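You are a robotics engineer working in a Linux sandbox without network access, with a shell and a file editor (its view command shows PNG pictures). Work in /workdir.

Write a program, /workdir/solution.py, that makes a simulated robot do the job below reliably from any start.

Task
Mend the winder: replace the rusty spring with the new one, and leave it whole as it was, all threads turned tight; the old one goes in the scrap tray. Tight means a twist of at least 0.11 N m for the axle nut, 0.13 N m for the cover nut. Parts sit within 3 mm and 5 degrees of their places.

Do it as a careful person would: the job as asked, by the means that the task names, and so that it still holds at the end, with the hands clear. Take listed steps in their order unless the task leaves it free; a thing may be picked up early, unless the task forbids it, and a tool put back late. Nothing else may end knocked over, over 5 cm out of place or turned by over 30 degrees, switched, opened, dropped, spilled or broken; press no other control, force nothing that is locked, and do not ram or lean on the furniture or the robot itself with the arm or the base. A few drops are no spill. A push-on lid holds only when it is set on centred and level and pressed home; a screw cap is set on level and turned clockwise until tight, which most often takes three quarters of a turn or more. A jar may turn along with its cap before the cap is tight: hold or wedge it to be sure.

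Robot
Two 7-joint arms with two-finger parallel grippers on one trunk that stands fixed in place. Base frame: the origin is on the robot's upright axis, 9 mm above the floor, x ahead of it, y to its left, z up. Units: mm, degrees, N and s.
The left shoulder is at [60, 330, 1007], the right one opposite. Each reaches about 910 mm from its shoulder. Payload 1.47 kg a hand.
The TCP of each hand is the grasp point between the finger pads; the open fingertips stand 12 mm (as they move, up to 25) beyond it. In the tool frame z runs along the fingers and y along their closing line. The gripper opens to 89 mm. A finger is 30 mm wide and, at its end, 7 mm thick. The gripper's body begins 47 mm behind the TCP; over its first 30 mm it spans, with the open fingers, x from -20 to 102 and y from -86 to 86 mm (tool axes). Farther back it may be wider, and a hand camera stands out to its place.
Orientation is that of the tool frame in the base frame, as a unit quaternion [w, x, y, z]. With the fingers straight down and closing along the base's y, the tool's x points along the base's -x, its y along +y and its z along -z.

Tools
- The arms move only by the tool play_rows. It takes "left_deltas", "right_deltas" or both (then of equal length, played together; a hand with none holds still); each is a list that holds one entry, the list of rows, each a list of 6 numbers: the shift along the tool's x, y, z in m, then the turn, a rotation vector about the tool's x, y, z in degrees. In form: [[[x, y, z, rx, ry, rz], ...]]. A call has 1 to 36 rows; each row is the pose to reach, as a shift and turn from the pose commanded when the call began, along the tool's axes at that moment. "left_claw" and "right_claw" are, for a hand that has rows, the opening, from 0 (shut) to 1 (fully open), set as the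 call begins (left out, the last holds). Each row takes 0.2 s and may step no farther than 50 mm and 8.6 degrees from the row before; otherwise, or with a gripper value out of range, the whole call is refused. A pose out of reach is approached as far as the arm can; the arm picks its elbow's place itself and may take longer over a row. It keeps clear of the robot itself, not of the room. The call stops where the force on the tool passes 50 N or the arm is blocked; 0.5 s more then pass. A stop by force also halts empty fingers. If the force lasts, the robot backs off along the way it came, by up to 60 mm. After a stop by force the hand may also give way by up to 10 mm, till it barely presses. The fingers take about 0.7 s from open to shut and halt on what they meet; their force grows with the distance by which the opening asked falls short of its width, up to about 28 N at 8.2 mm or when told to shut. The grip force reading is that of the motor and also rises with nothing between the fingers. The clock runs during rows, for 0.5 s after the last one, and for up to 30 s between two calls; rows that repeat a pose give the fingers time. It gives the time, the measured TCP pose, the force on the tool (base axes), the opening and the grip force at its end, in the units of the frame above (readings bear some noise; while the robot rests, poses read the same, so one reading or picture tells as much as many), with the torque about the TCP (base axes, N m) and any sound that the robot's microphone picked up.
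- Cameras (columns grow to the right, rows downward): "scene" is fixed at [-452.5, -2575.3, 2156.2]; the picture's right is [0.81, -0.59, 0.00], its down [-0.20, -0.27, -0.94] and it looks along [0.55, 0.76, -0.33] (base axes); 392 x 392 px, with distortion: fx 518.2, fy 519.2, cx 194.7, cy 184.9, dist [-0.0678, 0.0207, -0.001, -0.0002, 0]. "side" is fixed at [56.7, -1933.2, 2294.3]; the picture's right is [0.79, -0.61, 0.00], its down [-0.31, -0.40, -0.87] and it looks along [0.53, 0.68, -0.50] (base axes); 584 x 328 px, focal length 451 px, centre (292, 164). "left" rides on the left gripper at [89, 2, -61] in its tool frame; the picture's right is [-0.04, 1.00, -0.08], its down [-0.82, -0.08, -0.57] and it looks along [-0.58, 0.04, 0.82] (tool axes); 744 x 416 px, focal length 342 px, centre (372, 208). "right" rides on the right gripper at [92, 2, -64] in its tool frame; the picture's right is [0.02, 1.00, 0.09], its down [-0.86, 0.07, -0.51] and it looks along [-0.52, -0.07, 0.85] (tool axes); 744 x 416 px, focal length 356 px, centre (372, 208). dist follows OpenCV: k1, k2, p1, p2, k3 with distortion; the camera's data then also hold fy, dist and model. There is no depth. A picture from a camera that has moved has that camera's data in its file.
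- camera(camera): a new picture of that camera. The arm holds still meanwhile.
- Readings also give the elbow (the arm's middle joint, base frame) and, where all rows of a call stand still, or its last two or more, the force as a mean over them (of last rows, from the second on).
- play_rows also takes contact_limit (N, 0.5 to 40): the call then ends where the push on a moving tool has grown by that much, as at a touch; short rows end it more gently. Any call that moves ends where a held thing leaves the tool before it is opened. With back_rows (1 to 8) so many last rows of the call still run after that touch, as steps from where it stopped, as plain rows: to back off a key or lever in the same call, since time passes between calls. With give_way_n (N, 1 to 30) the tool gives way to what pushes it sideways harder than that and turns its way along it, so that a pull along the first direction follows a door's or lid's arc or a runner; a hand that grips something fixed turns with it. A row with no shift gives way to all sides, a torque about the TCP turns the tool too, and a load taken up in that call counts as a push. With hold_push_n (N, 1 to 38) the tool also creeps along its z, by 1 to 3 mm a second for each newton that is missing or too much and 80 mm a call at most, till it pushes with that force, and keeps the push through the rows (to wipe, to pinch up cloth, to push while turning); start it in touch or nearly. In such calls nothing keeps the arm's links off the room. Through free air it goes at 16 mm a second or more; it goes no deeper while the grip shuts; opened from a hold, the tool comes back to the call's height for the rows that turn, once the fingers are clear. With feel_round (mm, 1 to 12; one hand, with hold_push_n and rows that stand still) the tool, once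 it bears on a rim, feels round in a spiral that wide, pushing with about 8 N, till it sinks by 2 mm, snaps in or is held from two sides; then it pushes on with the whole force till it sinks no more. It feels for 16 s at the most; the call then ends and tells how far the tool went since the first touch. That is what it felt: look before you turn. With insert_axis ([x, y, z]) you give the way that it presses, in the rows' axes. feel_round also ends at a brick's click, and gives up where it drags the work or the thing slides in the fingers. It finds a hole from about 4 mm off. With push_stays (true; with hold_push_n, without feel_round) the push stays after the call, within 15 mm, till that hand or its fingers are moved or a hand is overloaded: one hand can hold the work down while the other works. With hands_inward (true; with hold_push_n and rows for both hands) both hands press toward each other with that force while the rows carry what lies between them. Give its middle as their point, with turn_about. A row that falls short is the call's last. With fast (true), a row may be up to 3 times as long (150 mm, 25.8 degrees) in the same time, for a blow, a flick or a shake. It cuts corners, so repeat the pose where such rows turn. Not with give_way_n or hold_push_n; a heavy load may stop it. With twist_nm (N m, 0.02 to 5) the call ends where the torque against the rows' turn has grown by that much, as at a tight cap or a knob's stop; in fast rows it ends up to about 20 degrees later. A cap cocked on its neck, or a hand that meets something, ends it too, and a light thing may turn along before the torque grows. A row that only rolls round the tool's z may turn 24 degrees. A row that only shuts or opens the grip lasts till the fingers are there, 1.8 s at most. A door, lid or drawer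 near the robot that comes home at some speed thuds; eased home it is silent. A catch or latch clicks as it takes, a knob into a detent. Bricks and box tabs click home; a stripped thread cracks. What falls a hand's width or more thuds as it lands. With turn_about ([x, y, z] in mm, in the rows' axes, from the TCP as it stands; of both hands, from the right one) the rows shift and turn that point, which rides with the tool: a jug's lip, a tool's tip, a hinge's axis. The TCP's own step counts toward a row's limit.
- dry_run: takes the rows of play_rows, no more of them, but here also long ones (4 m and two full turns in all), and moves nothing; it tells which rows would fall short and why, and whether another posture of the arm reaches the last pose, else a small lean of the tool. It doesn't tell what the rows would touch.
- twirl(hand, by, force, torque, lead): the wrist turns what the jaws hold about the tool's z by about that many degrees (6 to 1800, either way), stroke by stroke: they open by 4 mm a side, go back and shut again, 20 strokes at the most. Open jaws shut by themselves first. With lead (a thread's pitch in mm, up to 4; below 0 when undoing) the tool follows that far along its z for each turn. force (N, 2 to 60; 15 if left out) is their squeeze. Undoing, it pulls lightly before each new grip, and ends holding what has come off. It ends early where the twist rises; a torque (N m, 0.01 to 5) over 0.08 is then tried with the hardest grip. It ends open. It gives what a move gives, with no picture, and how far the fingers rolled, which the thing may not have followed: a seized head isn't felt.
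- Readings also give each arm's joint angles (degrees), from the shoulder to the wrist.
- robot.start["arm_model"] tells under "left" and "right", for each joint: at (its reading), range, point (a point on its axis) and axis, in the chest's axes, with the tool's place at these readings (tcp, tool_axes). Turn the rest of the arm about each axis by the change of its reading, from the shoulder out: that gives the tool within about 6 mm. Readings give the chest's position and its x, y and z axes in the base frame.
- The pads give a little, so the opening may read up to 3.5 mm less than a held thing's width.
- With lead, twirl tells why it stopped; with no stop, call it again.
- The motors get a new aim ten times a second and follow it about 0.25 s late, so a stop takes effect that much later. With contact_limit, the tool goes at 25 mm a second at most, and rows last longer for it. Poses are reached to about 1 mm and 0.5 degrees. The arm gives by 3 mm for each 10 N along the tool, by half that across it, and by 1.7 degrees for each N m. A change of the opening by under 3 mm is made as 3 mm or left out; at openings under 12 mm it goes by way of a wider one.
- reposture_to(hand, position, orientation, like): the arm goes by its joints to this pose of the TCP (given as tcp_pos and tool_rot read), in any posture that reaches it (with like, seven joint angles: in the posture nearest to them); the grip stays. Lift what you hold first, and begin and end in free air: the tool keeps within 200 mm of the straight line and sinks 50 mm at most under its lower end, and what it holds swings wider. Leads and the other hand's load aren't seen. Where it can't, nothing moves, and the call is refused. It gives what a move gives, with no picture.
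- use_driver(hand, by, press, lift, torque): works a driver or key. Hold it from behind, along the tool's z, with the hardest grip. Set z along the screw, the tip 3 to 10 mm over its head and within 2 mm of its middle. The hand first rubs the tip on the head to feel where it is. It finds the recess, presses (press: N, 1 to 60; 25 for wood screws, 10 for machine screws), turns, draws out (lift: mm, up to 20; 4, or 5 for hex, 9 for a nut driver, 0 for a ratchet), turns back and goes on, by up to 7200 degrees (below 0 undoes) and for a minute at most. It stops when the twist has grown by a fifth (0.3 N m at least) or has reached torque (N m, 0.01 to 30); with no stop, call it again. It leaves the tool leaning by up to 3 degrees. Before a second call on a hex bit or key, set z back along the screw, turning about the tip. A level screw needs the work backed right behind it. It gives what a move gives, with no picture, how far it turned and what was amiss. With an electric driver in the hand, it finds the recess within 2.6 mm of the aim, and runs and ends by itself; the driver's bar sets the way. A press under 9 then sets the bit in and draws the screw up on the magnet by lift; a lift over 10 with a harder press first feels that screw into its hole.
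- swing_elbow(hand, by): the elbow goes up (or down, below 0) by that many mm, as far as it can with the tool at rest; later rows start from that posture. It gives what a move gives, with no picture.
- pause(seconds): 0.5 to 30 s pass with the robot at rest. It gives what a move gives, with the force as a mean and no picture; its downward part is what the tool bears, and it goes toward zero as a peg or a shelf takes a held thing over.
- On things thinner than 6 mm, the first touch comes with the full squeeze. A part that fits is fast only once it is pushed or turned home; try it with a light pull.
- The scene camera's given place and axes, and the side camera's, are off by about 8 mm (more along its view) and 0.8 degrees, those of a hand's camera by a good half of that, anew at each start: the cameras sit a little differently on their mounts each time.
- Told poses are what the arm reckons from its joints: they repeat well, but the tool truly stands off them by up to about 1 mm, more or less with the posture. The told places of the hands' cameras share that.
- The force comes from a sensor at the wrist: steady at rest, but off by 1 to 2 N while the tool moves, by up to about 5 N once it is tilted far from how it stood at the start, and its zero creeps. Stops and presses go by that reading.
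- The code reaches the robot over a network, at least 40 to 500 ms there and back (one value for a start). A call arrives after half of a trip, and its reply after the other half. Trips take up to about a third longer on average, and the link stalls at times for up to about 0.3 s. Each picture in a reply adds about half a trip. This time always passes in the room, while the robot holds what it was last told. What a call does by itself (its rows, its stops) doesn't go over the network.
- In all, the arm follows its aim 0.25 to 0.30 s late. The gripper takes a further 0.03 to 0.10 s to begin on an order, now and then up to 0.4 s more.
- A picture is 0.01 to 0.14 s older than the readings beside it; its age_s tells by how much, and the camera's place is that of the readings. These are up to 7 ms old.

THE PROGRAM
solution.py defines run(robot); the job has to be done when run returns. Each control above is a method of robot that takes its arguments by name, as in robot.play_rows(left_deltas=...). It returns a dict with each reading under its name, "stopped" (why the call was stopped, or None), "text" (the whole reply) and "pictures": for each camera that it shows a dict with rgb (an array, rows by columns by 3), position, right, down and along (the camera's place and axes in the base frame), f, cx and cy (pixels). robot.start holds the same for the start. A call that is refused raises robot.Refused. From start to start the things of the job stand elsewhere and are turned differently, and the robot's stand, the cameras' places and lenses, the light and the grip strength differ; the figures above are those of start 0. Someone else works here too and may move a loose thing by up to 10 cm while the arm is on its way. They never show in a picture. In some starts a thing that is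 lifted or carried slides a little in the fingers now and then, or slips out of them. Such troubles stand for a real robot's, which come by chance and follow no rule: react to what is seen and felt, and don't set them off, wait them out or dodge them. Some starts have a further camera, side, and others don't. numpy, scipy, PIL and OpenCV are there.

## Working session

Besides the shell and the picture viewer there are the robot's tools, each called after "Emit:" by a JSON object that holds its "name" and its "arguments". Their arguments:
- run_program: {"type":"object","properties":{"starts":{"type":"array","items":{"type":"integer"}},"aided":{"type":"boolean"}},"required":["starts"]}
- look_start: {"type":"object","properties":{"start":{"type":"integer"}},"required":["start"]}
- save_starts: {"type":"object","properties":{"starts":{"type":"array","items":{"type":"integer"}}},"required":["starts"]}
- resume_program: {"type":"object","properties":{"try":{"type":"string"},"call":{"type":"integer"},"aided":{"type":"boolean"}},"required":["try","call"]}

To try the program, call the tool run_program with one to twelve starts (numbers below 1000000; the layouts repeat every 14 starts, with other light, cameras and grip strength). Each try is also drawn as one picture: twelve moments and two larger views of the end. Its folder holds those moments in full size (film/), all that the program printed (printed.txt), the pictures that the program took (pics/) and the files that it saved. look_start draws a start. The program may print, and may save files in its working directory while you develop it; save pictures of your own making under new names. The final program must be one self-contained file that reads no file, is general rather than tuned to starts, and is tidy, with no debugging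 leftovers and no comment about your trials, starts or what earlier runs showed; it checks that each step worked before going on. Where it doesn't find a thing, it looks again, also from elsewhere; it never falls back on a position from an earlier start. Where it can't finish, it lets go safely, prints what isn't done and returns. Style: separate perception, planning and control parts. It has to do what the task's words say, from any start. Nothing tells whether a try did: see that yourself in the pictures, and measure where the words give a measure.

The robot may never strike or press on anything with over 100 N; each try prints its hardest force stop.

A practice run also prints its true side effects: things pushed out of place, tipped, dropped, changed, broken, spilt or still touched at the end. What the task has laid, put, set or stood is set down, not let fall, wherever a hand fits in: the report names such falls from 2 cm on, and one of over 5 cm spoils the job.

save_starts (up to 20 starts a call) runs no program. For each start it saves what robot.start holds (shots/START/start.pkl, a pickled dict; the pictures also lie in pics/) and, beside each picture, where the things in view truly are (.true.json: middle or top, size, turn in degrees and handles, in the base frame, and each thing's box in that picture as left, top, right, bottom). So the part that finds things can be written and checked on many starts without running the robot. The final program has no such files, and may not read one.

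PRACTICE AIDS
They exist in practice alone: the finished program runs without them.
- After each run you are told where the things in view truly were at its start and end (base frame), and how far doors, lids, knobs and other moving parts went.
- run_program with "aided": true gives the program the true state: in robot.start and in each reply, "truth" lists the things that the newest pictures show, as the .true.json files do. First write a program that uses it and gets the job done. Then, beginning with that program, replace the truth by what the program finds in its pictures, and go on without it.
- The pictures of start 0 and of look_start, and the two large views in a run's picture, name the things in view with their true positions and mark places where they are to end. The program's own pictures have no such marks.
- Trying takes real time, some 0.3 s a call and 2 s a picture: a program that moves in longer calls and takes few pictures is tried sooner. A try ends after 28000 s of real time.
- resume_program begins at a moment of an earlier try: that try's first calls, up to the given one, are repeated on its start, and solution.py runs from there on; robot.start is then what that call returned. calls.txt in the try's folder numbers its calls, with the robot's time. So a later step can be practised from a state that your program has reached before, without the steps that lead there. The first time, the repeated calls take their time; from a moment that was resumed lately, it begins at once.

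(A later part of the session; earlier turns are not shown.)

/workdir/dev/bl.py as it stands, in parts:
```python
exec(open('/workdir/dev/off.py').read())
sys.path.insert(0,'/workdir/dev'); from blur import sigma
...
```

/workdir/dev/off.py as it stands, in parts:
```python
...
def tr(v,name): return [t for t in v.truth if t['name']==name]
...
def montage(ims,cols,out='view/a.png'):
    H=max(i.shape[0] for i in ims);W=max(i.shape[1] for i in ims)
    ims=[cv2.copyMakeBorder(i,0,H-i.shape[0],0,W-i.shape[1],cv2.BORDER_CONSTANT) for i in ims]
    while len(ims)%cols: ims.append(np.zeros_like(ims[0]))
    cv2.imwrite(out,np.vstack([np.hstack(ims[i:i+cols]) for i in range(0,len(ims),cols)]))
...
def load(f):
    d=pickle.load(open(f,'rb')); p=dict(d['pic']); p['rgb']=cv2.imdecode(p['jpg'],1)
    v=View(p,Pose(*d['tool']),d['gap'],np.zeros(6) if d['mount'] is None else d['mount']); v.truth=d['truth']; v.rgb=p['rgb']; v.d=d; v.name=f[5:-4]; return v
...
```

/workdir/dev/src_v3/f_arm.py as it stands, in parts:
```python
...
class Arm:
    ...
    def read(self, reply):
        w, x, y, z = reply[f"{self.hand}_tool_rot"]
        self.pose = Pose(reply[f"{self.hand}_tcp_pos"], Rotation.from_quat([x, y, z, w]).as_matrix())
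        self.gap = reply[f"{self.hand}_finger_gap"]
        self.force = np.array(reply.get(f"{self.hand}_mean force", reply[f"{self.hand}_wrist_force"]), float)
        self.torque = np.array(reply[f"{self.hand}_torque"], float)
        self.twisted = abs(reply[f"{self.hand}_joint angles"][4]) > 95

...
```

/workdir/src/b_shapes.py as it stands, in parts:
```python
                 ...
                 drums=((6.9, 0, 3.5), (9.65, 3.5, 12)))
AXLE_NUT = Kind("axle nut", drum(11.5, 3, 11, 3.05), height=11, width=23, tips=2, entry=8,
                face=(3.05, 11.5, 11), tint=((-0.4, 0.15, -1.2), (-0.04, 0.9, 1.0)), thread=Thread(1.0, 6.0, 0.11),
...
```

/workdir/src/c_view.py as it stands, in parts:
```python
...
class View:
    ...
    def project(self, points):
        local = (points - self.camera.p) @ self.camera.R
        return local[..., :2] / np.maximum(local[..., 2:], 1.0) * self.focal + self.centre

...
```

View /workdir/view/a.png

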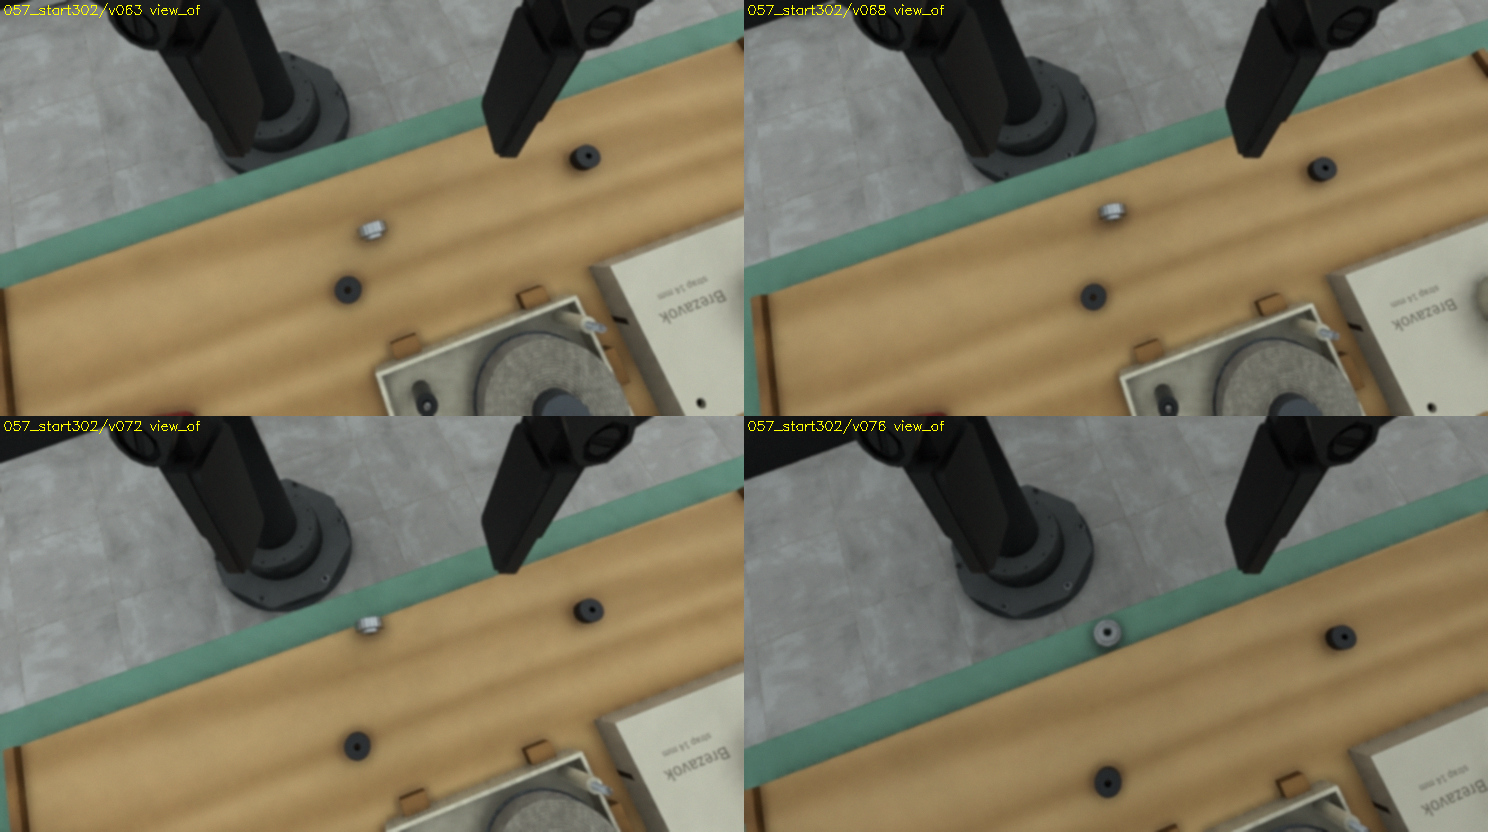

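```bash
cd /workdir && cat > dev/z302.py <<'E'
exec(open('/workdir/dev/off.py').read())
ims=[]
for n in range(63,76):
    v=load(f'runs/057_start302/v{n:03d}.pkl')
    t=tr(v,'axle nut')
    if not t: continue
    q=v.project(np.array([t[0]['centre']],float))[0].round().astype(int)
    im=cv2.copyMakeBorder(v.rgb,30,30,30,30,cv2.BORDER_CONSTANT)[q[1]+5:q[1]+55,q[0]+5:q[0]+55]
    im=cv2.resize(np.ascontiguousarray(im[::-1,::-1,::-1]),None,fx=5,fy=5,interpolation=cv2.INTER_CUBIC)
    cv2.putText(im,str(n),(3,14),0,.45,(0,255,255),1); ims.append(im)
montage(ims,5)
E
python dev/z302.py; cat src/d_find.py
```

```text
MOUNT_SPREAD = (3, 3, 5, 0.3, 0.3, 0.3)


def mount_from_fingers(view):
    """How far the camera sits off its told place, by the look of the open fingers."""
    outline = finger_outline(view.gap)
    for start in sorted(itertools.product((0, -5, 5), (0, -5, 5), (0, -8, 8)), key=np.linalg.norm):
        start = np.array([*start, 0, 0, 0], float)
        x, support, visible = fit_edges(lambda by: [(view.remounted(start + by), outline, view.tool)],
                                        MOUNT_SPREAD, (20, 12, 8, 5, 3, 2))
        if support > 0.85 and visible > 0.5:
            return start + x
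    return None


def mount_from_cover(views, mount, cover):
    """Refines the camera's place and the cover's together, over views from several sides."""
    masked = [view.without_fingers() for view in views]

    def scene(by):
        fingers = [(view.remounted(mount + by[:6]), finger_outline(view.gap), view.tool) for view in views]
        return fingers + [(view.remounted(mount + by[:6]), COVER_TOP, cover.nudged(by[6:])) for view in masked]

    x, support, _ = fit_edges(scene, (1, 1, 1, 0.3, 0.3, 0.3, 3, 3, 3, 0, 0, 2), (5, 3, 2, 2))
    return mount + x[:6], Sighting(cover.nudged(x[6:]), support, 1.0)


def tints(colours):
    """Redness, blueness and lightness, as logarithms."""
    red, green, blue = np.moveaxis(2 * np.log(np.maximum(colours, 20)), -1, 0)
    return np.stack([red - green, blue - green, green], axis=-1)


def board_tint(view):
    """The tint of the wooden board in this view: that of its most orange large part."""
    seen = tints(view.image[::4, ::4]).reshape(-1, 3)
    warm = seen[(seen[:, 0] > 0) & (seen[:, 0] < 0.5) & (seen[:, 1] < -0.1) & (seen[:, 2] > 9.6)]
    if len(warm) < 100:
        return np.median(seen, axis=0)
    depth = warm[:, 0] - warm[:, 1]
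    return np.median(warm[depth > np.percentile(depth, 90) - 0.2], axis=0)


class TopView:
    """A view redrawn as from straight above, true to scale at the height of its centre.

    Its tints are taken against the board's, which undoes the camera's colour cast.
    """

    def __init__(self, view, centre, span, cell):
        steps = np.arange(-round(span / cell), round(span / cell) + 1) * cell
        x, y = np.meshgrid(steps, steps)
        self.points = np.stack([x, y, 0 * x], axis=-1) + centre
        self.cell = cell
        pixels = view.project(self.points)
        self.seen = view.shows(pixels)
        self.colours = view.colours(pixels)
        self.tints = tints(self.colours) - board_tint(view)

    def boxes(self, mask, least_area):
        """The middle, length, width and heading of the box round each patch of a mask."""
        mask = cv2.morphologyEx((mask & self.seen).astype(np.uint8), cv2.MORPH_OPEN, np.ones((3, 3), np.uint8))
        for contour in cv2.findContours(mask, cv2.RETR_EXTERNAL, cv2.CHAIN_APPROX_SIMPLE)[0]:
            if cv2.contourArea(contour) * self.cell ** 2 > least_area:
                (x, y), (a, b), angle = cv2.minAreaRect(contour)
                middle = self.points[0, 0] + np.array([x, y, 0]) * self.cell
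                yield middle, max(a, b) * self.cell, min(a, b) * self.cell, angle + (0 if a > b else 90)


def best_of(sightings, support, visible, near=None):
    """The pose of the best sighting that is good enough, or None; one that is near a given point counts for more."""

    def merit(one):
        return one.support - (0 if near is None else min(0.25, 0.05 * apart(one.pose.p, near)))

    good = [one for one in sightings if one.support > support and one.visible > visible]
    return max(good, key=merit).pose if good else None


def spot_cover(view):
    """The pose of the cover, wherever it lies in the view; its size gives its height."""
    depth = 250.0
    top = TopView(view, view.on_level(view.centre, view.camera.p[2] - depth), 420, 1.5)
    red, blue, light = np.moveaxis(top.tints, -1, 0)
    sightings = []
    for least_light in (0.15, 0.0):
        for middle, length, width, yaw in top.boxes((red > -0.32) & (blue > 0.11) & (light > least_light), 2500):
            if 1.15 < length / width < 1.65:
                middle = view.camera.p + (middle - view.camera.p) * 258 / (length + width)
                for turn in (0, 180):
                    guess = Pose.level(middle, yaw + turn) @ Pose((-MIDDLE, 0, -23))
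                    sightings.append(fit_pose([view], COVER_TOP, guess, (8, 8, 15, 0, 0, 4), (14, 9, 6, 4, 2.5, 2)))
    return best_of(sightings, 0.7, 0.7)


def tray_mask(view):
    return (tints(view.image)[..., 0] - board_tint(view)[0] > TRAY_REDNESS) & (view.clear > 0)


def shows_tray(view, pose):
    """Whether the tray, of which little may be seen, stands at this pose."""
    view = view.without_fingers()
    sighting = fit_silhouette(view, tray_mask(view), TRAY, pose)
    return sighting.support > 0.8 and apart(sighting.pose.p, pose.p) < 8


def spot_tray(view, level):
    """The pose of the red tray, which stands on the board, at the height level, or beside it."""
    view = view.without_fingers()
    red = tray_mask(view)
    top = TopView(view, view.on_level(view.centre, level + 20), 380, 1.5)
    boxes = [box for box in top.boxes(top.tints[..., 0] > TRAY_REDNESS, 2500) if box[1] < 150]
    for z, visible in ((level, 0.3), (level - BOARD_THICKNESS, 0.8)):
        pose = best_of([fit_silhouette(view, red, TRAY, Pose.level((*middle[:2], z), yaw + turn))
                        for middle, _, _, yaw in boxes for turn in (0, -30, 30)], 0.9, visible)
        if pose is not None:
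            return pose
    return None


def round_marks(view, kind, near, span, others=(), slack=0.0):
    """Where the round face of a part that stands within span of near seems to be, as (score, point).

    others are the middles of the faces of other parts, which are passed over. slack is
    the share by which the face may look larger, smaller or oval.
    """
    inner, outer, height = kind.face
    cell = 0.6 if span < 80 else 1.0
    top = TopView(view, near + UP * height, span + outer + 2, cell)
    cos, sin = np.moveaxis(grain(top.colours, 30 * cell ** 2), -1, 0) * top.seen

    steps = np.arange(-round(1.2 * outer / cell), round(1.2 * outer / cell) + 1) * cell
    x, y = np.meshgrid(steps, steps)
    radius, angle = np.hypot(x, y), np.arctan2(y, x)
    rims = sum(np.exp(-((radius - edge) / (0.7 + slack * edge)) ** 2) / math.sqrt(edge) for edge in (inner, outer))
    rims /= rims.sum()
    roundness = cv2.filter2D(cos, -1, rims * np.cos(2 * angle)) + cv2.filter2D(sin, -1, rims * np.sin(2 * angle))
    face = (radius > min(inner + 1, outer / 2)) & (radius < outer - 1)
    share = cv2.filter2D(top.seen.astype(np.float32), -1, face / face.sum())
    tint = cv2.filter2D(top.tints * top.seen[..., None], -1, face / face.sum()) / (share[..., None] + 1e-3)
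    roundness *= ((tint > kind.tint[0]) & (tint < kind.tint[1])).all(2) & (apart(top.points, near) <= span)
    for other in others:
        roundness *= apart(top.points, view.on_level(view.project(other), near[2] + height)) > min(outer, 15)

    marks = []
    while len(marks) < 5 and roundness.max() > 0.2 - 2 * slack:
        marks.append((roundness.max(), top.points[np.unravel_index(roundness.argmax(), roundness.shape)]))
        roundness *= apart(top.points, marks[-1][1]) > 2.5 + 5 * slack * outer
    return marks


def spot(view, kind, near, span, others=()):
    """The pose of a part that stands upright at about the height of near and within span of it, or None."""
    view = view.without_fingers()
    if kind is COVER:
        pose = spot_cover(view)
        return pose if pose is not None and np.linalg.norm(pose.p - near) <= span else None
    spread = (2, 2, 0 if kind.thread else 4, 0, 0, 0)  # a nut is too small for its size to tell its height
    sightings = []
    for (roundness, point), outline in itertools.product(round_marks(view, kind, near, span, others), kind.looks):
        sightings.append(fit_pose([view], outline, Pose(point - UP * kind.face[2]), spread, (4, 3, 2, 2)))
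        sightings[-1].support += min(0.1, roundness - 0.45)
    return best_of(sightings, 0.65, 0.6)


def measure(view, kind, guess):
    """The exact pose of a part whose height is known and whose place is nearly, or None."""
    view = view.without_fingers()
    if kind is COVER or guess.lean > 1:
        tip = 3 if guess.lean > 1 else 0
        spread = (3, 3, 1, tip, tip, 2 if kind is COVER else 0)
        return best_of([fit_pose([view], kind.outline, guess, spread, (9, 6, 4, 2.5, 2))], 0.55, 0.4)
    pose = spot(view, kind, guess.p, 10)
    if pose is None:
        return None
    face = UP * kind.face[2]
    start = Pose(view.on_level(view.project(pose.p + face), guess.p[2] + face[2]) - face)
    return fit_pose([view], kind.outline, start, (1, 1, 0, 0, 0, 0), (3, 2, 2)).pose


def is_overturned(view, kind, guess):
    """Whether a close view shows a nut the other way up than its kind says."""
    view = view.without_fingers()

    def support(side):
        starts = [Pose(point - guess.axis * side.face[2], guess.R) for _, point in round_marks(view, side, guess.p, 10)]
        fits = [fit_pose([view], side.outline, start, (2, 2, 2, 3, 3, 0)) for start in [guess, *starts]]
        return max(fit.support for fit in fits) + 0.12 * side.on_head  # the collar's edge is faint

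    return kind in OVERTURNED and support(OVERTURNED[kind]) > max(0.65, support(kind))


def triangulate(views, marks, level):
    """The places over the bench at which the rays of two views through their marks meet, the best first."""
    places = []
    for pair in sorted(itertools.product(*marks), key=lambda pair: -pair[0][0] - pair[1][0]):
        rays = [point - view.camera.p for view, (_, point) in zip(views, pair)]
        across = [np.eye(3) - np.outer(ray, ray) / (ray @ ray) for ray in rays]
        place = np.linalg.lstsq(sum(across), sum(a @ view.camera.p for a, view in zip(across, views)), rcond=None)[0]
        miss = np.linalg.norm(across[0] @ (place - views[0].camera.p))
        if miss < 2 and -20 < place[2] - level < 95 and all(np.linalg.norm(place - other) > 5 for other in places):
            places.append(place)
    return places


def scan_toppled(views, kind, middle, span, step, bearings, leans):
    """The best match of a nut that lies with its middle within span of a point and its axis one of these ways."""
    steps = np.arange(-span, span + step / 2, step)
    places = middle + np.vstack(np.stack(np.meshgrid(steps, steps, steps[abs(steps) <= 16][::2]), axis=-1))
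    matches = [GrainMatch(view, places) for view in views]
    count = np.sum([match.seen for match in matches], axis=0, dtype=np.float32)
    weights = (count >= 3) / (count + 0.6)
    best = Sighting(Pose(middle), 0.0, 0.0)
    for bearing, lean in itertools.product(bearings if weights.any() else (), leans):
        pose = Pose(middle, rotation(UP * bearing) @ rotation((0, lean, 0)))
        scores = weights * sum(match.scores(kind.knurled_outline(pose.inverse() @ match.view.camera.p), pose)
                               for match in matches)
        if scores.max() > best.support:
            best = Sighting(Pose(places.reshape(-1, 3)[scores.argmax()], pose.R), scores.max(), 1.0)
    return best


def search_toppled(views, kind, near, others):
    """The pose of a nut that three or more views show on its side somewhere round near, or None.

    A bright nut mirrors what is round it, so its grooves tell more than its outline.
    """
    block = np.vstack([ring(13, 2), ring(13, -10)])[:, :3]
    views = [view.without_fingers().without(*[other + block for other in others]) for view in views]
    rough = max((scan_toppled(views, kind, near + shift, 30, 1, range(0, 360, 20), (60, 90, 120))
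                 for shift in itertools.product((-60, 0, 60), (-60, 0, 60), (8, 39))), key=lambda one: one.support)
    bearings = [heading(rough.pose.axis) + flip + turn for flip in (0, 180) for turn in range(-12, 13, 6)]
    pose = best_of([scan_toppled(views, kind, rough.pose.p, 6, 0.5, bearings, range(54, 127, 12))], 0.27, 0)
    return pose and pose @ Pose(-UP * kind.height / 2)


def search(views, kind, near, others, least_support):
    """The pose of a part that two views show somewhere round near, at any height and maybe askew, or None."""
    views = [view.without_fingers() for view in views]
    marks = [[mark for z in (0, 20, 42) for mark in round_marks(view, kind, near.p + UP * z, 190, others, 0.05)]
             for view in views]
    faces = triangulate(views, marks, near.p[2])

    def fits(outline, tilts, tip):
        spread = (3, 3, 6, tip, tip, 10 if kind is COVER else 0)
        reaches = (4, 3, 2, 2) if kind.thread else (12, 8, 6, 4, 2.5, 2)
        guesses = [Pose(face, rotation(tilt) @ rotation(UP * (near.yaw + turn)))
                   for face in faces[:4] for tilt in tilts for turn in turns]
        about_face = outline - kind.face[2] * np.eye(11)[2]
        return [fit_pose(views, about_face, guess, spread, reaches) for guess in guesses]

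    turns = (0, -15, 15, -30, 30) if kind is COVER else (0,)
    tilts = [rotation(UP * bearing) @ (tilt, 0, 0) for tilt in (14, 34) for bearing in range(tilt, 360, 60)]
    upright = [sighting for outline in kind.looks for sighting in fits(outline, [np.zeros(3)], 0)]
    askew = [] if best_of(upright, 0.88, 0.6) else fits(kind.outline, tilts, 12)
    for sighting in askew:
        sighting.support -= 0.05
    pose = best_of(upright + [one for one in askew if one.pose.lean < 50], least_support, 0.6)
    if pose is not None:
        return pose @ Pose(-UP * kind.face[2])
    return spot_cover(views[-1]) if kind is COVER else None


def search_all_ways(views, kind, near, others):
    """Looks for a part either way up and on its side, in the first view and those that follow it.

    Yields, look by look, the part's kind as it would lie and its pose or None.
    """
    kinds = [kind, OVERTURNED[kind]] if kind in OVERTURNED else [kind]
    for other, each in itertools.product(views[1:3], kinds):
        yield each, search([other, views[0]], each, near, others, max(0.62, 0.85 - 0.05 * len(views)))
    for each in kinds:
        if each.drums and len(views) >= 3:
            yield each, search_toppled(views[:4], each, near.p, others)


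def measure_rise(view, kind, seat):
    """How high over its seat a part stands on its pin, or None. The view has to be a slanting one."""
    view = view.without_fingers()
    pose = best_of([fit_pose([view], kind.outline, seat.raised(z), (0.15, 0.15, 3, 0, 0, 0), (3, 2, 2))
                    for z in (0, 3, 6, 10)], 0.5, 0.5)
    return None if pose is None else pose.p[2] - seat.p[2]


def measure_held(view, kind, expected):
    """The pose of the part between the fingers. It counts as having slid only where the view plainly says so."""
    view = view.without_fingers()
    spread = (1.5, 1.5, 1.5, 2, 2, 2) if kind is COVER else (1, 1, 0.5, 0, 0, 0)

    def fit(slide, tip, turn):
        closing = view.tool.R[:, 1]
        guess = expected.nudged(np.r_[np.cross(UP, closing) * slide, closing * tip + UP * turn])
        return fit_pose([view], kind.outline, guess, spread, (5, 3, 2, 2))

    turns = range(-15, 16, 3) if kind is COVER else (0,)
    return (best_of([fit(0, 0, 0)], 0.75 if kind is COVER else 0.5, 0.3)
            or best_of([fit(*by) for by in itertools.product((0, -3, 3, -6, 6), (0, -8, 8), turns)], 0.6, 0.3)
            or expected)


def measure_winder(view, winder, closed):
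    """The winder's pose by its cover or by the rim of its open housing, or None."""
    view = view.without_fingers()
    lift = 16 if closed else 0
    guess = winder.raised(lift)
    outline = closed_outline(guess.inverse() @ view.camera.p) if closed else HOUSING_RIM

    def fit(x, y):
        return fit_pose([view], outline, guess.shifted((x, y, 0)), (2, 2, 0.3, 0, 0, 1.5))

    shifts = itertools.product(range(-16, 17, 4), repeat=2)
    pose = best_of([fit(0, 0)], 0.75, 0.06) or best_of([fit(*shift) for shift in shifts], 0.55, 0.06, near=guess.p)
    return pose and pose.raised(-lift)


class BoardMap:
    """Where the board round the winder was bare when it was last seen, and where it ever was."""
    CELL, SPAN = 3.0, 420

    def __init__(self, view, centre):
        self.centre = centre
        self.points = TopView(view, centre, self.SPAN, self.CELL).points
        self.bare = np.zeros(self.points.shape[:2], bool)
        self.wood = self.bare.copy()
        self.update(view)

    def update(self, view):
        top = TopView(view.without_fingers(3), self.centre, self.SPAN, self.CELL)
        red, blue, light = np.moveaxis(top.tints, -1, 0)
        wood = ((abs(red) < 0.1) & (abs(blue) < 0.13) & (light > -0.45)).astype(np.uint8)
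        steep = top.seen & (apart(self.points, view.camera.p) < 1.2 * (view.camera.p[2] - self.centre[2]))
        self.bare[steep] = cv2.medianBlur(wood, 3)[steep] > 0
        self.wood |= self.bare

    def under(self, *solids):
        """The cells under convex solids."""
        covered = np.zeros(self.bare.shape, np.uint8)
        for solid in solids:
            cells = np.round((solid - self.points[0, 0])[:, :2] / self.CELL).astype(np.int32)
            cv2.fillConvexPoly(covered, cv2.convexHull(cells), 1)
        return covered > 0
```

View /workdir/view/a.png

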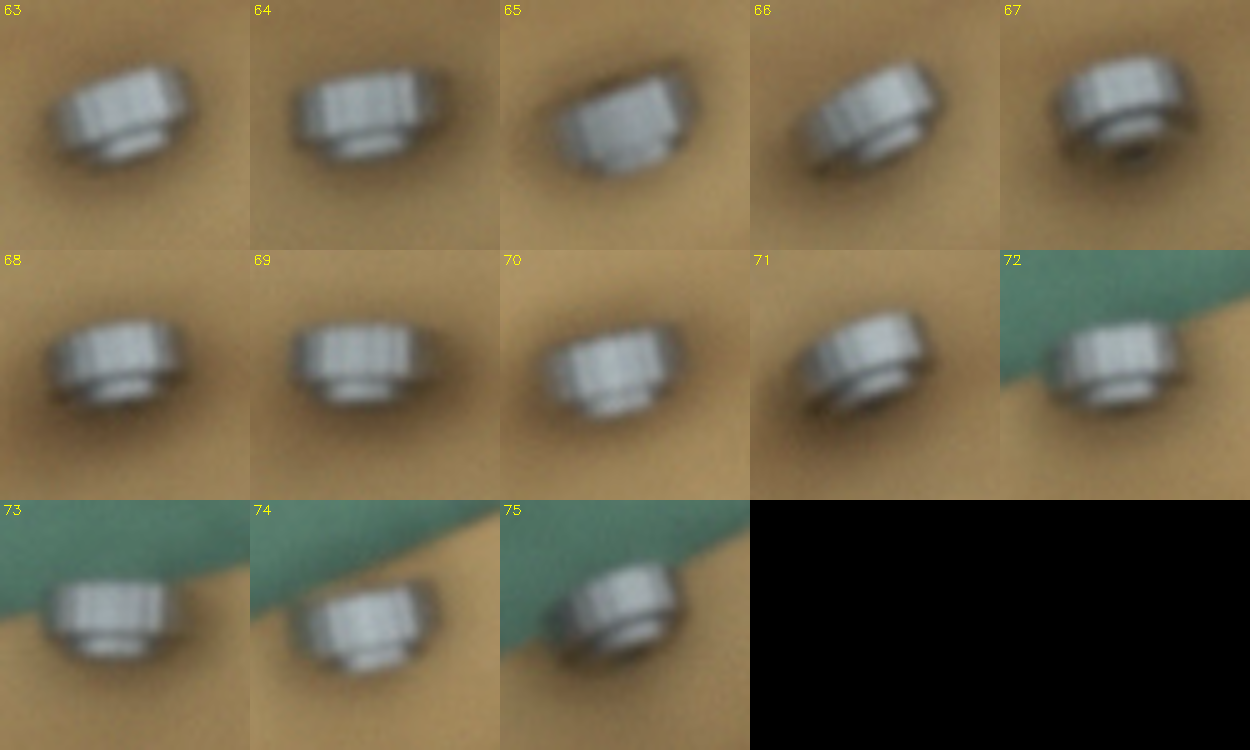

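```bash
cd /workdir && cat src/f_arm.py; cat dev/ed.py; cat dev/rk.sh; cat dev/rs.py
```

```text
# ======================================================================================
# Control
# ======================================================================================

OPEN = 89.0
TORQUE_MARGINS = (0.08, 0.07, 0.06, 0.05, 0.04, 0.03, 0.02)  # sought beyond tight; less each time the pads slip
JAM_TORQUE = 0.15
WORK_POSTURE = (0.0, 15.0, 0.0, 95.0, 0.0, 68.0, 0.0)


class Mishap(Exception):
    """A step didn't work, and may be tried again."""


class Failure(Exception):
    """The job can't go on."""


class Arm:
    """One arm with its gripper and camera."""

    def __init__(self, robot, hand):
        self.robot, self.hand = robot, hand
        start = robot.start
        self.reach = Reach(np.add(start["chest position"], start["arm_model"][hand]["point"][1]))
        self.read(start)
        self.aim = self.pose
        self.lens = self.pose.inverse() @ camera_pose(start["pictures"][hand])
        self.mount = mount_from_fingers(View(start["pictures"][hand], self.pose, self.gap, np.zeros(6)))
        self.part = None  # the part in the hand,
        self.hold = None  # and its pose in the tool frame

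    def read(self, reply):
        w, x, y, z = reply[f"{self.hand}_tool_rot"]
        self.pose = Pose(reply[f"{self.hand}_tcp_pos"], Rotation.from_quat([x, y, z, w]).as_matrix())
        self.gap = reply[f"{self.hand}_finger_gap"]
        self.force = np.array(reply.get(f"{self.hand}_mean force", reply[f"{self.hand}_wrist_force"]), float)
        self.torque = np.array(reply[f"{self.hand}_torque"], float)
        self.twisted = abs(reply[f"{self.hand}_joint angles"][4]) > 95

    def look(self):
        picture = self.robot.camera(camera=self.hand)["pictures"][self.hand]
        mount = np.zeros(6) if self.mount is None else self.mount
        return View(picture, camera_pose(picture) @ self.lens.inverse(), self.gap, mount)

    def unfold(self):
        """Goes to rest in the posture that puts the camera on the far side of the hand."""
        goal = self.reach.rest()
        x, y, z, w = Rotation.from_matrix(goal.R).as_quat().tolist()
        self.read(self.robot.reposture_to(hand=self.hand, position=goal.p.tolist(), orientation=[w, x, y, z],
                                          like=list(WORK_POSTURE)))
        self.aim = self.pose

    def play(self, path, gap=None, **options):
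        """Plays a list of poses; tells whether the call was stopped."""
        steps = [self.aim.inverse() @ pose for pose in path]
        options[f"{self.hand}_deltas"] = [[np.r_[step.p / 1000, rotation_vector(step.R)].tolist() for step in steps]]
        if gap is not None:
            options[f"{self.hand}_claw"] = min(1.0, max(0.0, gap / OPEN))
        reply = self.robot.play_rows(**options)
        self.read(reply)
        self.aim = self.pose if reply["stopped"] or "hold_push_n" in options else path[-1]
        return bool(reply["stopped"])

    def move(self, *goals, gap=None):
        """Goes through free air from goal to goal, easing into and out of each leg."""
        path, start = [], self.aim
        for goal in goals:
            turn = goal.yaw - start.yaw  # the long way round if need be, as the wrist has its stop behind
            change = start.toward(goal.swung(-turn, goal.p))
            length, angle = np.linalg.norm(change[:3]), math.hypot(turn, np.linalg.norm(change[3:]))
            count = math.ceil(max(1, length / 30, math.sqrt(length / 4), angle / 10))
            for share in (1 - np.cos(np.linspace(0, math.pi, count + 1)[1:])) / 2:
                pose = start.nudged(change * share)
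                path.append(pose.swung(turn * share, pose.p))
            start = goal
        for first in range(0, len(path), 36):
            if self.play(path[first:first + 36], gap, fast=True):
                self.check_load()
                raise Mishap("a move was stopped")
        self.check_load()
        error = self.aim.toward(self.pose)
        if np.linalg.norm(error) < 3:
            self.aim = self.aim.nudged(0.35 * error)  # takes out a lasting offset, but not the scatter
            return
        self.aim = self.pose
        self.slide(goals[-1].p)
        if np.linalg.norm(goals[-1].toward(self.pose)) > 5:
            raise Mishap("a move fell short")

    def travel(self, goal, clear, gap=None):
        """Goes up, across with the TCP at least at the height clear, and down to the goal."""
        corners = [pose.at_height(clear) for pose in (self.aim, goal) if pose.p[2] < clear - 1]
        self.move(*corners, goal, gap=gap)

    def grip(self, gap):
        self.play([self.aim] * 3, gap)

    def slide(self, point, limit=3.0, gentle=0.0):
        """Goes straight to a point, the last gentle mm slowly; tells whether it met something."""
        way = point - self.aim.p
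        path, length = [], np.linalg.norm(way)
        left = length
        while left > 0.01:
            left -= min(left, 1.2) if left < gentle + 1.2 else min(5.0, left - gentle)
            path.append(self.aim.shifted(way * (1 - left / length)))
        met = any(self.play(path[first:first + 36], contact_limit=limit) for first in range(0, len(path), 36))
        self.check_load()
        return met

    def press(self, feel=0):
        """Presses the held part down lightly, and feels round so many mm for its hole."""
        spiral = {"feel_round": feel} if feel else {}
        self.play([self.aim] * 5, hold_push_n=5 if feel else 7, insert_axis=(-UP @ self.aim.R).tolist(), **spiral)
        self.check_load()

    def stand_off(self, gap):
        """Opens wide and rises a little to find the arm's aim again, which a press leaves some mm off."""
        self.grip(gap)
        self.play([self.aim.raised(5)] * 3)
        self.aim = self.pose

    def drag(self, way):
        """Goes a level way while pressing down lightly."""
        path = [self.aim] * 5 + [self.aim.shifted(way * share) for share in np.linspace(0, 1, 10)]
        self.play(path, hold_push_n=5, insert_axis=(-UP @ self.aim.R).tolist())

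    def swing(self, axis, angle, rise=0.0, gap=None, pace=25.0, **options):
        """Turns about the vertical through a point, after setting the fingers if a gap is given."""
        count = max(1, math.ceil(abs(angle) / pace))
        shares = np.arange(0 if gap is not None else 1, count + 1) / count
        path = [self.aim.swung(angle * share, axis).raised(rise * share) for share in shares]
        return self.play(path, gap, fast=pace > 8.5, **options)

    def relieve(self, free_force, tolerance=1.2):
        """Gives way sideways till the gripped thing no longer pushes on the hand."""
        for _ in range(4):
            push = (self.force - free_force) * (1, 1, 0)
            if np.linalg.norm(push) < tolerance:
                break
            self.play([self.aim.shifted(np.clip(0.18 * push, -1.5, 1.5))] * 3)

    def twist(self, axis):
        """The torque on the tool about the vertical through a point."""
        return self.torque[2] + np.cross(self.pose.p - axis, self.force)[2] / 1000

    def holds(self, kind):
        return abs(self.gap - kind.width) < 3.5

    def check_load(self):
        if self.part is not None and not self.holds(self.part.kind):
            part, self.part = self.part, None
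            part.pose = self.pose @ self.hold
            raise Mishap(f"the {part.kind.name} slipped out")


def ed(f,*pairs):
    f='/workdir/'+f; s=open(f).read()
    for a,b in zip(pairs[::2],pairs[1::2]):
        assert s.count(a)==1,(f,s.count(a),a[:70]); s=s.replace(a,b)
    open(f,'w').write(s)
def edf(f,name,new):
    """replace a whole def (method or function)"""
    import re
    f='/workdir/'+f; s=open(f).read(); m=re.search(r'^( *)def %s\('%name,s,re.M); assert m,name
    ind=len(m.group(1)); rest=s[m.end():]; e=re.search(r'\n\n+(?= {0,%d}\S)|\n*\Z'%ind,rest)
    new=new.strip('\n')
    s=s[:m.start()]+new+rest[e.start():] if new else s[:m.start()]+rest[e.end():]
    open(f,'w').write(s)
# usage: rk.sh run_start step part_index  -> resume: clear that part
cd /workdir; cat > /tmp/rk.py <<END
def _mend(j):
    _S['k']=_RESUME['k']-1
    part=j.parts[$3]; part.astray=True
    try: j.attempt('clear',lambda p:(j.find(p),j.park(j.pick_loose(p,j.arms))),(part,))
    finally:
        for a in j.arms: j.withdraw(a)
    return []
Job.mend=_mend
END
python dev/rs.py $1 $2 99 /tmp/rk.py
# usage: rs.py run_start k [count] -> builds solution.py that resumes at step k
import sys,pickle,os,zlib,base64
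r=sys.argv[1].replace('_','_start'); d=pickle.load(open(f'/workdir/runs/{r}/state{int(sys.argv[2]):02d}.pkl','rb')); d['count']=int(sys.argv[3]) if len(sys.argv)>3 else 99
extra=open(sys.argv[4]).read() if len(sys.argv)>4 else ''
open('/tmp/rs.py','w').write('import zlib,base64\n_RESUME=_pk.loads(zlib.decompress(base64.b64decode(%r)))\n'%base64.b64encode(zlib.compress(pickle.dumps(d)))+extra)
os.system('sh /workdir/dev/build.sh /tmp/rs.py'); print('try',r,'call',d['n'])
```

```bash
cd /workdir && cat src/a_base.py; grep -n "STOP" runs/05[3-7]*/log.txt | grep -v "changed by as much\|twist\|torque against" | cut -c1-260 | head -30
```

```text
"""Mend the winder: swap its rusty spring for the new one and scrap the old one.

The arm nearer to the winder takes it apart and builds it up again; the other arm
fetches and delivers what lies beyond the first one's reach. Units: mm, degrees, N, N m.
"""
import contextlib
import copy
import itertools
import math
from dataclasses import dataclass, replace

import cv2
import numpy as np
from scipy.spatial.transform import Rotation

# ======================================================================================
# Geometry
# ======================================================================================

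UP = np.array([0.0, 0.0, 1.0])


def rotation(vector):
    """The matrix of a rotation vector in degrees."""
    return cv2.Rodrigues(np.radians(np.asarray(vector, float)))[0]


def rotation_vector(matrix):
    return Rotation.from_matrix(matrix).as_rotvec(degrees=True)


def tipping(axis):
    """The shortest rotation that takes the vertical to an axis."""
    return Rotation.from_quat([*np.cross(UP, axis), 1 + axis[2] + 1e-9]).as_matrix()


def heading(vector):
    return math.degrees(math.atan2(vector[1], vector[0]))


def wrapped(angle, period=360.0):
    return (angle + period / 2) % period - period / 2


def apart(a, b):
    """The level distance between points."""
    return np.linalg.norm(np.asarray(a)[..., :2] - np.asarray(b)[..., :2], axis=-1)


def beside(point, a, b):
    """The level distance of a point from the straight way between two others."""
    way = (b - a) * (1, 1, 0)
    return apart(point, a + way * np.clip((point - a) @ way / max(way @ way, 1e-6), 0, 1))


class Pose:
    """A frame, given by its origin p and its axes R."""

    def __init__(self, p=(0, 0, 0), R=None):
        self.p = np.array(p, float)
        self.R = np.eye(3) if R is None else R

    @staticmethod
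    def level(p, yaw):
        return Pose(p, rotation(UP * yaw))

    def __matmul__(self, other):
        """Takes a pose or points out of this frame."""
        if isinstance(other, Pose):
            return Pose(self @ other.p, self.R @ other.R)
        return np.asarray(other, float) @ self.R.T + self.p

    def inverse(self):
        return Pose(-self.p @ self.R, self.R.T)

    def shifted(self, by):
        return Pose(self.p + by, self.R)

    def raised(self, by):
        return self.shifted(UP * by)

    def at_height(self, z):
        return self.raised(z - self.p[2])

    def nudged(self, by):
        """Shifted by by[:3] and turned about its origin by by[3:]."""
        return Pose(self.p + by[:3], rotation(by[3:]) @ self.R)

    def toward(self, other):
        """The nudge that leads to another pose."""
        return np.r_[other.p - self.p, rotation_vector(other.R @ self.R.T)]

    def swung(self, angle, about):
        """Turned about the vertical through a point."""
        turn = rotation(UP * angle)
        return Pose(about + turn @ (self.p - about), turn @ self.R)

    @property
    def axis(self):
        return self.R[:, 2]

    @property
    def yaw(self):
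        return heading(self.R[:, 0])

    @property
    def lean(self):
        """The angle between the frame's z and the vertical."""
        return math.degrees(math.acos(min(1.0, abs(self.R[2, 2]))))


runs/053_start6/log.txt:132:98 t195 L _drop<<lambda><_mend [632.8 226.1 827.7] y3.3 l0.3 g5.3 F [-0.1  0.1 -0.3] Tz-0.02 J [11, 30, -1, 99, 1, 51, 13] STOP  1 : the held thing left the tool; the commanded pose is now the measu 
runs/053_start6/log.txt:274:218 t466 L move<_drop<<lambda> [640.7 273.  775.6] y3.6 l0.2 g7.8 F [ 0.   0.  -0.1] Tz-0.02 J [6, 36, -1, 100, 1, 44, 9] STOP  1 : the held thing left the tool; the commanded pose is now the measu 
runs/056_start5013/log.txt:565:401 t864 L press<put_on<install [729.4 115.5 827.1] y0.1 l0.6 g24.0 F [ 0.2 -0.2  4.1] Tz-0.06 J [16, 58, 4, 52, -4, 70, 19] STOP  5 : it sank and bears again, or is held from two sides; the commanded the left tool went since the
runs/056_start5013/log.txt:591:427 t951 L swing<screw<put_on [729.9 114.7 821.1] y40.6 l0.1 g22.0 F [ 0.8 -0.3  0.4] Tz-0.16 J [20, 60, -4, 50, 4, 70, 57] STOP  18 : the torque grew by the amount asked; the commanded pose is now t 
runs/056_start5013/log.txt:675:485 t1040 L press<put_on<install [770.4  34.5 825.9] y-22.6 l30.2 g18.8 F [ 0.4 -0.5  4.7] Tz0.00 J [14, 52, 12, 76, -17, 23, 10] STOP  5 : it sank and bears again, or is held from two sides; the commanded the left tool went sinc
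runs/056_start5013/log.txt:737:547 t1176 L swing<screw<put_on [771.4  32.4 822.1] y-1.9 l30.3 g20.0 F [1.7 0.3 0.3] Tz-0.09 J [29, 54, -7, 72, -14, 28, 36] STOP  8 : the torque grew by the amount asked; the commanded pose is now th 
runs/056_start5013/log.txt:793:586 t1240 L press<put_on<install [687.8 153.9 822. ] y0.3 l1.3 g19.6 F [ 1.  -0.3  4.4] Tz-0.02 J [7, 44, 12, 79, -10, 57, 21] STOP  5 : it sank and bears again, or is held from two sides; the commanded the left tool went since t
runs/056_start5013/log.txt:819:612 t1328 L swing<screw<put_on [687.9 154.  817. ] y-31.8 l0.2 g18.8 F [0.9 0.  0.1] Tz-0.11 J [3, 46, 18, 77, -15, 59, -8] STOP  29 : the torque grew by the amount asked; the commanded pose is now t 
runs/056_start61002/log.txt:217:185 t368 L slide<draw_up<pick [720.6 118.6 805.5] y0.0 l0.2 g35.7 F [0.1 0.3 0.5] Tz-0.01 J [18, 57, 0, 58, 0, 65, 18] STOP  8 : the held thing left the tool; the commanded pose is now the measu 
runs/056_start61002/log.txt:379:293 t546 L press<put_on<install [720.  118.5 816.6] y0.3 l0.5 g22.1 F [-0.8 -0.   4. ] Tz0.00 J [17, 56, 2, 58, -2, 66, 19] STOP  5 : it sank and bears again, or is held from two sides; the commanded the left tool went since the
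runs/056_start61002/log.txt:405:319 t624 L swing<screw<put_on [720.3 118.6 810.6] y44.7 l0.3 g23.5 F [0.  0.3 0.2] Tz-0.08 J [21, 57, -6, 57, 6, 67, 60] STOP  18 : the torque grew by the amount asked; the commanded pose is now t 
runs/056_start61002/log.txt:482:376 t704 L press<put_on<install [759.1  35.9 815.6] y-22.9 l25.4 g18.9 F [-0.9  0.7  4. ] Tz-0.05 J [16, 52, 9, 74, -12, 29, 7] STOP  5 : it sank and bears again, or is held from two sides; the commanded the left tool went since
runs/056_start61002/log.txt:547:441 t834 L swing<screw<put_on [757.8  34.7 810.4] y-5.3 l25.3 g19.9 F [-0.2  1.3 -0.5] Tz-0.18 J [26, 53, -3, 73, -12, 31, 29] STOP  8 : the torque grew by the amount asked; the commanded pose is now th 
runs/056_start61002/log.txt:588:471 t878 L press<put_on<install [679.2 158.9 811.7] y-2.1 l1.0 g18.9 F [-0.3  0.4  3.7] Tz-0.01 J [12, 42, 5, 82, -5, 55, 16] STOP  5 : it sank and bears again, or is held from two sides; the commanded the left tool went since t
runs/056_start61002/log.txt:614:497 t961 L swing<screw<put_on [679.5 158.9 807.2] y-34.8 l0.3 g19.9 F [-0.5  0.3 -0.4] Tz-0.10 J [8, 44, 10, 80, -8, 56, -15] STOP  29 : the torque grew by the amount asked; the commanded pose is now t 
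runs/056_start61004/log.txt:343:268 t547 L press<put_on<install [733.2 139.9 808.6] y-0.3 l0.6 g23.6 F [-1.4  0.8  4.5] Tz-0.01 J [15, 58, 1, 56, -1, 66, 16] STOP  5 : it sank and bears again, or is held from two sides; the commanded the left tool went since t
runs/056_start61004/log.txt:369:294 t632 L swing<screw<put_on [733.8 139.7 803. ] y42.7 l0.1 g22.4 F [-0.6  1.   0.5] Tz-0.13 J [19, 60, -6, 53, 5, 68, 56] STOP  18 : the torque grew by the amount asked; the commanded pose is now t 
runs/056_start61004/log.txt:439:344 t709 L press<put_on<install [775.4  59.8 807.7] y-20.6 l30.7 g18.4 F [-2.9  0.3  5.7] Tz0.12 J [14, 53, 9, 78, -15, 20, 10] STOP  5 : it sank and bears again, or is held from two sides; the commanded the left tool went since
runs/056_start61004/log.txt:444:349 t718 L swing<screw<put_on [778.9  61.6 803.7] y-75.3 l25.0 g18.9 F [-1.8 -0.2  1.9] Tz0.15 J [2, 72, 34, 44, -12, 57, -59] STOP  6 : the torque grew by the amount asked; the commanded pose is now th 
runs/056_start61004/log.txt:463:368 t746 L swing<screw<put_on [779.6  61.7 803.2] y-75.8 l24.8 g18.9 F [-2.5 -0.3  1.8] Tz0.17 J [2, 72, 33, 43, -11, 57, -60] STOP  6 : the torque grew by the amount asked; the commanded pose is now th 
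runs/056_start61004/log.txt:481:386 t771 L swing<screw<put_on [777.3  61.3 802.9] y-49.9 l25.1 g19.6 F [-1.9 -0.3  1.7] Tz0.16 J [4, 60, 23, 65, -9, 37, -31] STOP  6 : the torque grew by the amount asked; the commanded pose is now th 
runs/056_start61004/log.txt:500:405 t797 L swing<screw<put_on [779.3  61.9 804. ] y-75.6 l24.7 g18.9 F [-1.9  0.   2. ] Tz0.17 J [3, 72, 31, 42, -8, 58, -61] STOP  6 : the torque grew by the amount asked; the commanded pose is now th 
runs/056_start61004/log.txt:518:423 t825 L swing<screw<put_on [779.   61.7 803.3] y-75.7 l24.7 g19.2 F [-2.8  0.3  1.8] Tz0.21 J [3, 71, 30, 43, -8, 57, -61] STOP  6 : the torque grew by the amount asked; the commanded pose is now th 
runs/056_start61004/log.txt:536:441 t850 L swing<screw<put_on [777.8  61.1 803.1] y-57.9 l24.4 g20.1 F [-1.9 -0.3  1.5] Tz0.16 J [4, 62, 24, 60, -6, 42, -42] STOP  6 : the torque grew by the amount asked; the commanded pose is now th 
runs/056_start61004/log.txt:552:457 t874 L swing<screw<put_on [777.8  61.  803.3] y-47.4 l25.0 g18.4 F [-1.6  0.   1.7] Tz0.13 J [7, 59, 19, 66, -5, 36, -30] STOP  6 : the torque grew by the amount asked; the commanded pose is now th 
runs/056_start61004/log.txt:571:476 t902 L swing<screw<put_on [779.8  62.3 805. ] y-75.7 l24.7 g18.9 F [-2.  -0.9  1.4] Tz0.17 J [5, 72, 28, 41, -5, 59, -62] STOP  6 : the torque grew by the amount asked; the commanded pose is now th 
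runs/056_start61004/log.txt:587:492 t927 L swing<screw<put_on [779.1  61.3 803. ] y-75.5 l24.8 g18.9 F [-2.  -0.7  2. ] Tz0.20 J [4, 71, 28, 43, -5, 57, -62] STOP  6 : the torque grew by the amount asked; the commanded pose is now th 
runs/056_start61004/log.txt:606:511 t954 L swing<screw<put_on [779.4  61.8 802.7] y-75.5 l24.9 g19.6 F [-2.4 -0.1  1.7] Tz0.19 J [4, 71, 28, 42, -5, 58, -62] STOP  6 : the torque grew by the amount asked; the commanded pose is now th 
runs/056_start61004/log.txt:639:544 t1003 L swing<screw<put_on [779.4  61.9 805.7] y-75.6 l24.7 g20.1 F [-2.1 -1.2  2. ] Tz0.18 J [4, 71, 28, 42, -5, 58, -62] STOP  6 : the torque grew by the amount asked; the commanded pose is now th 
runs/056_start61004/log.txt:655:560 t1027 L swing<screw<put_on [779.3  61.4 802.7] y-75.7 l24.9 g18.9 F [-1.8 -0.9  1.8] Tz0.19 J [4, 71, 28, 43, -5, 57, -62] STOP  6 : the torque grew by the amount asked; the commanded pose is now th 
```

```bash
cd /workdir && head -5 runs/055_start61003/calls.txt; grep -h -o "STOP .*" runs/0[3-5]*/log.txt | sed 's/STOP *[0-9]* *://' | cut -c1-45 | sort | uniq -c | sort -rn | head -20; cat runs/055_start61003/printed.txt; cat runs/055_start61002/printed.txt
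```

```text
1 3.5 s reposture_to
2 7.4 s reposture_to
3 9.7 s play_rows
4 10.0 s camera
5 11.9 s play_rows
    564  the force on the tool changed by as much as 
    138  the torque grew by the amount asked; the com
     90  it sank and bears again, or is held from two
     14  the held thing left the tool; the commanded 
      3  the force on the tool passed its limit at 50
The winder is mended and the rusty spring is in the scrap tray.
While trying to fit the new spring: the new spring slipped out.
While trying to fit the new spring: the new spring is caught.
While trying to fit the new spring: the new spring is not to be seen where it was.
The winder is mended and the rusty spring is in the scrap tray.
```

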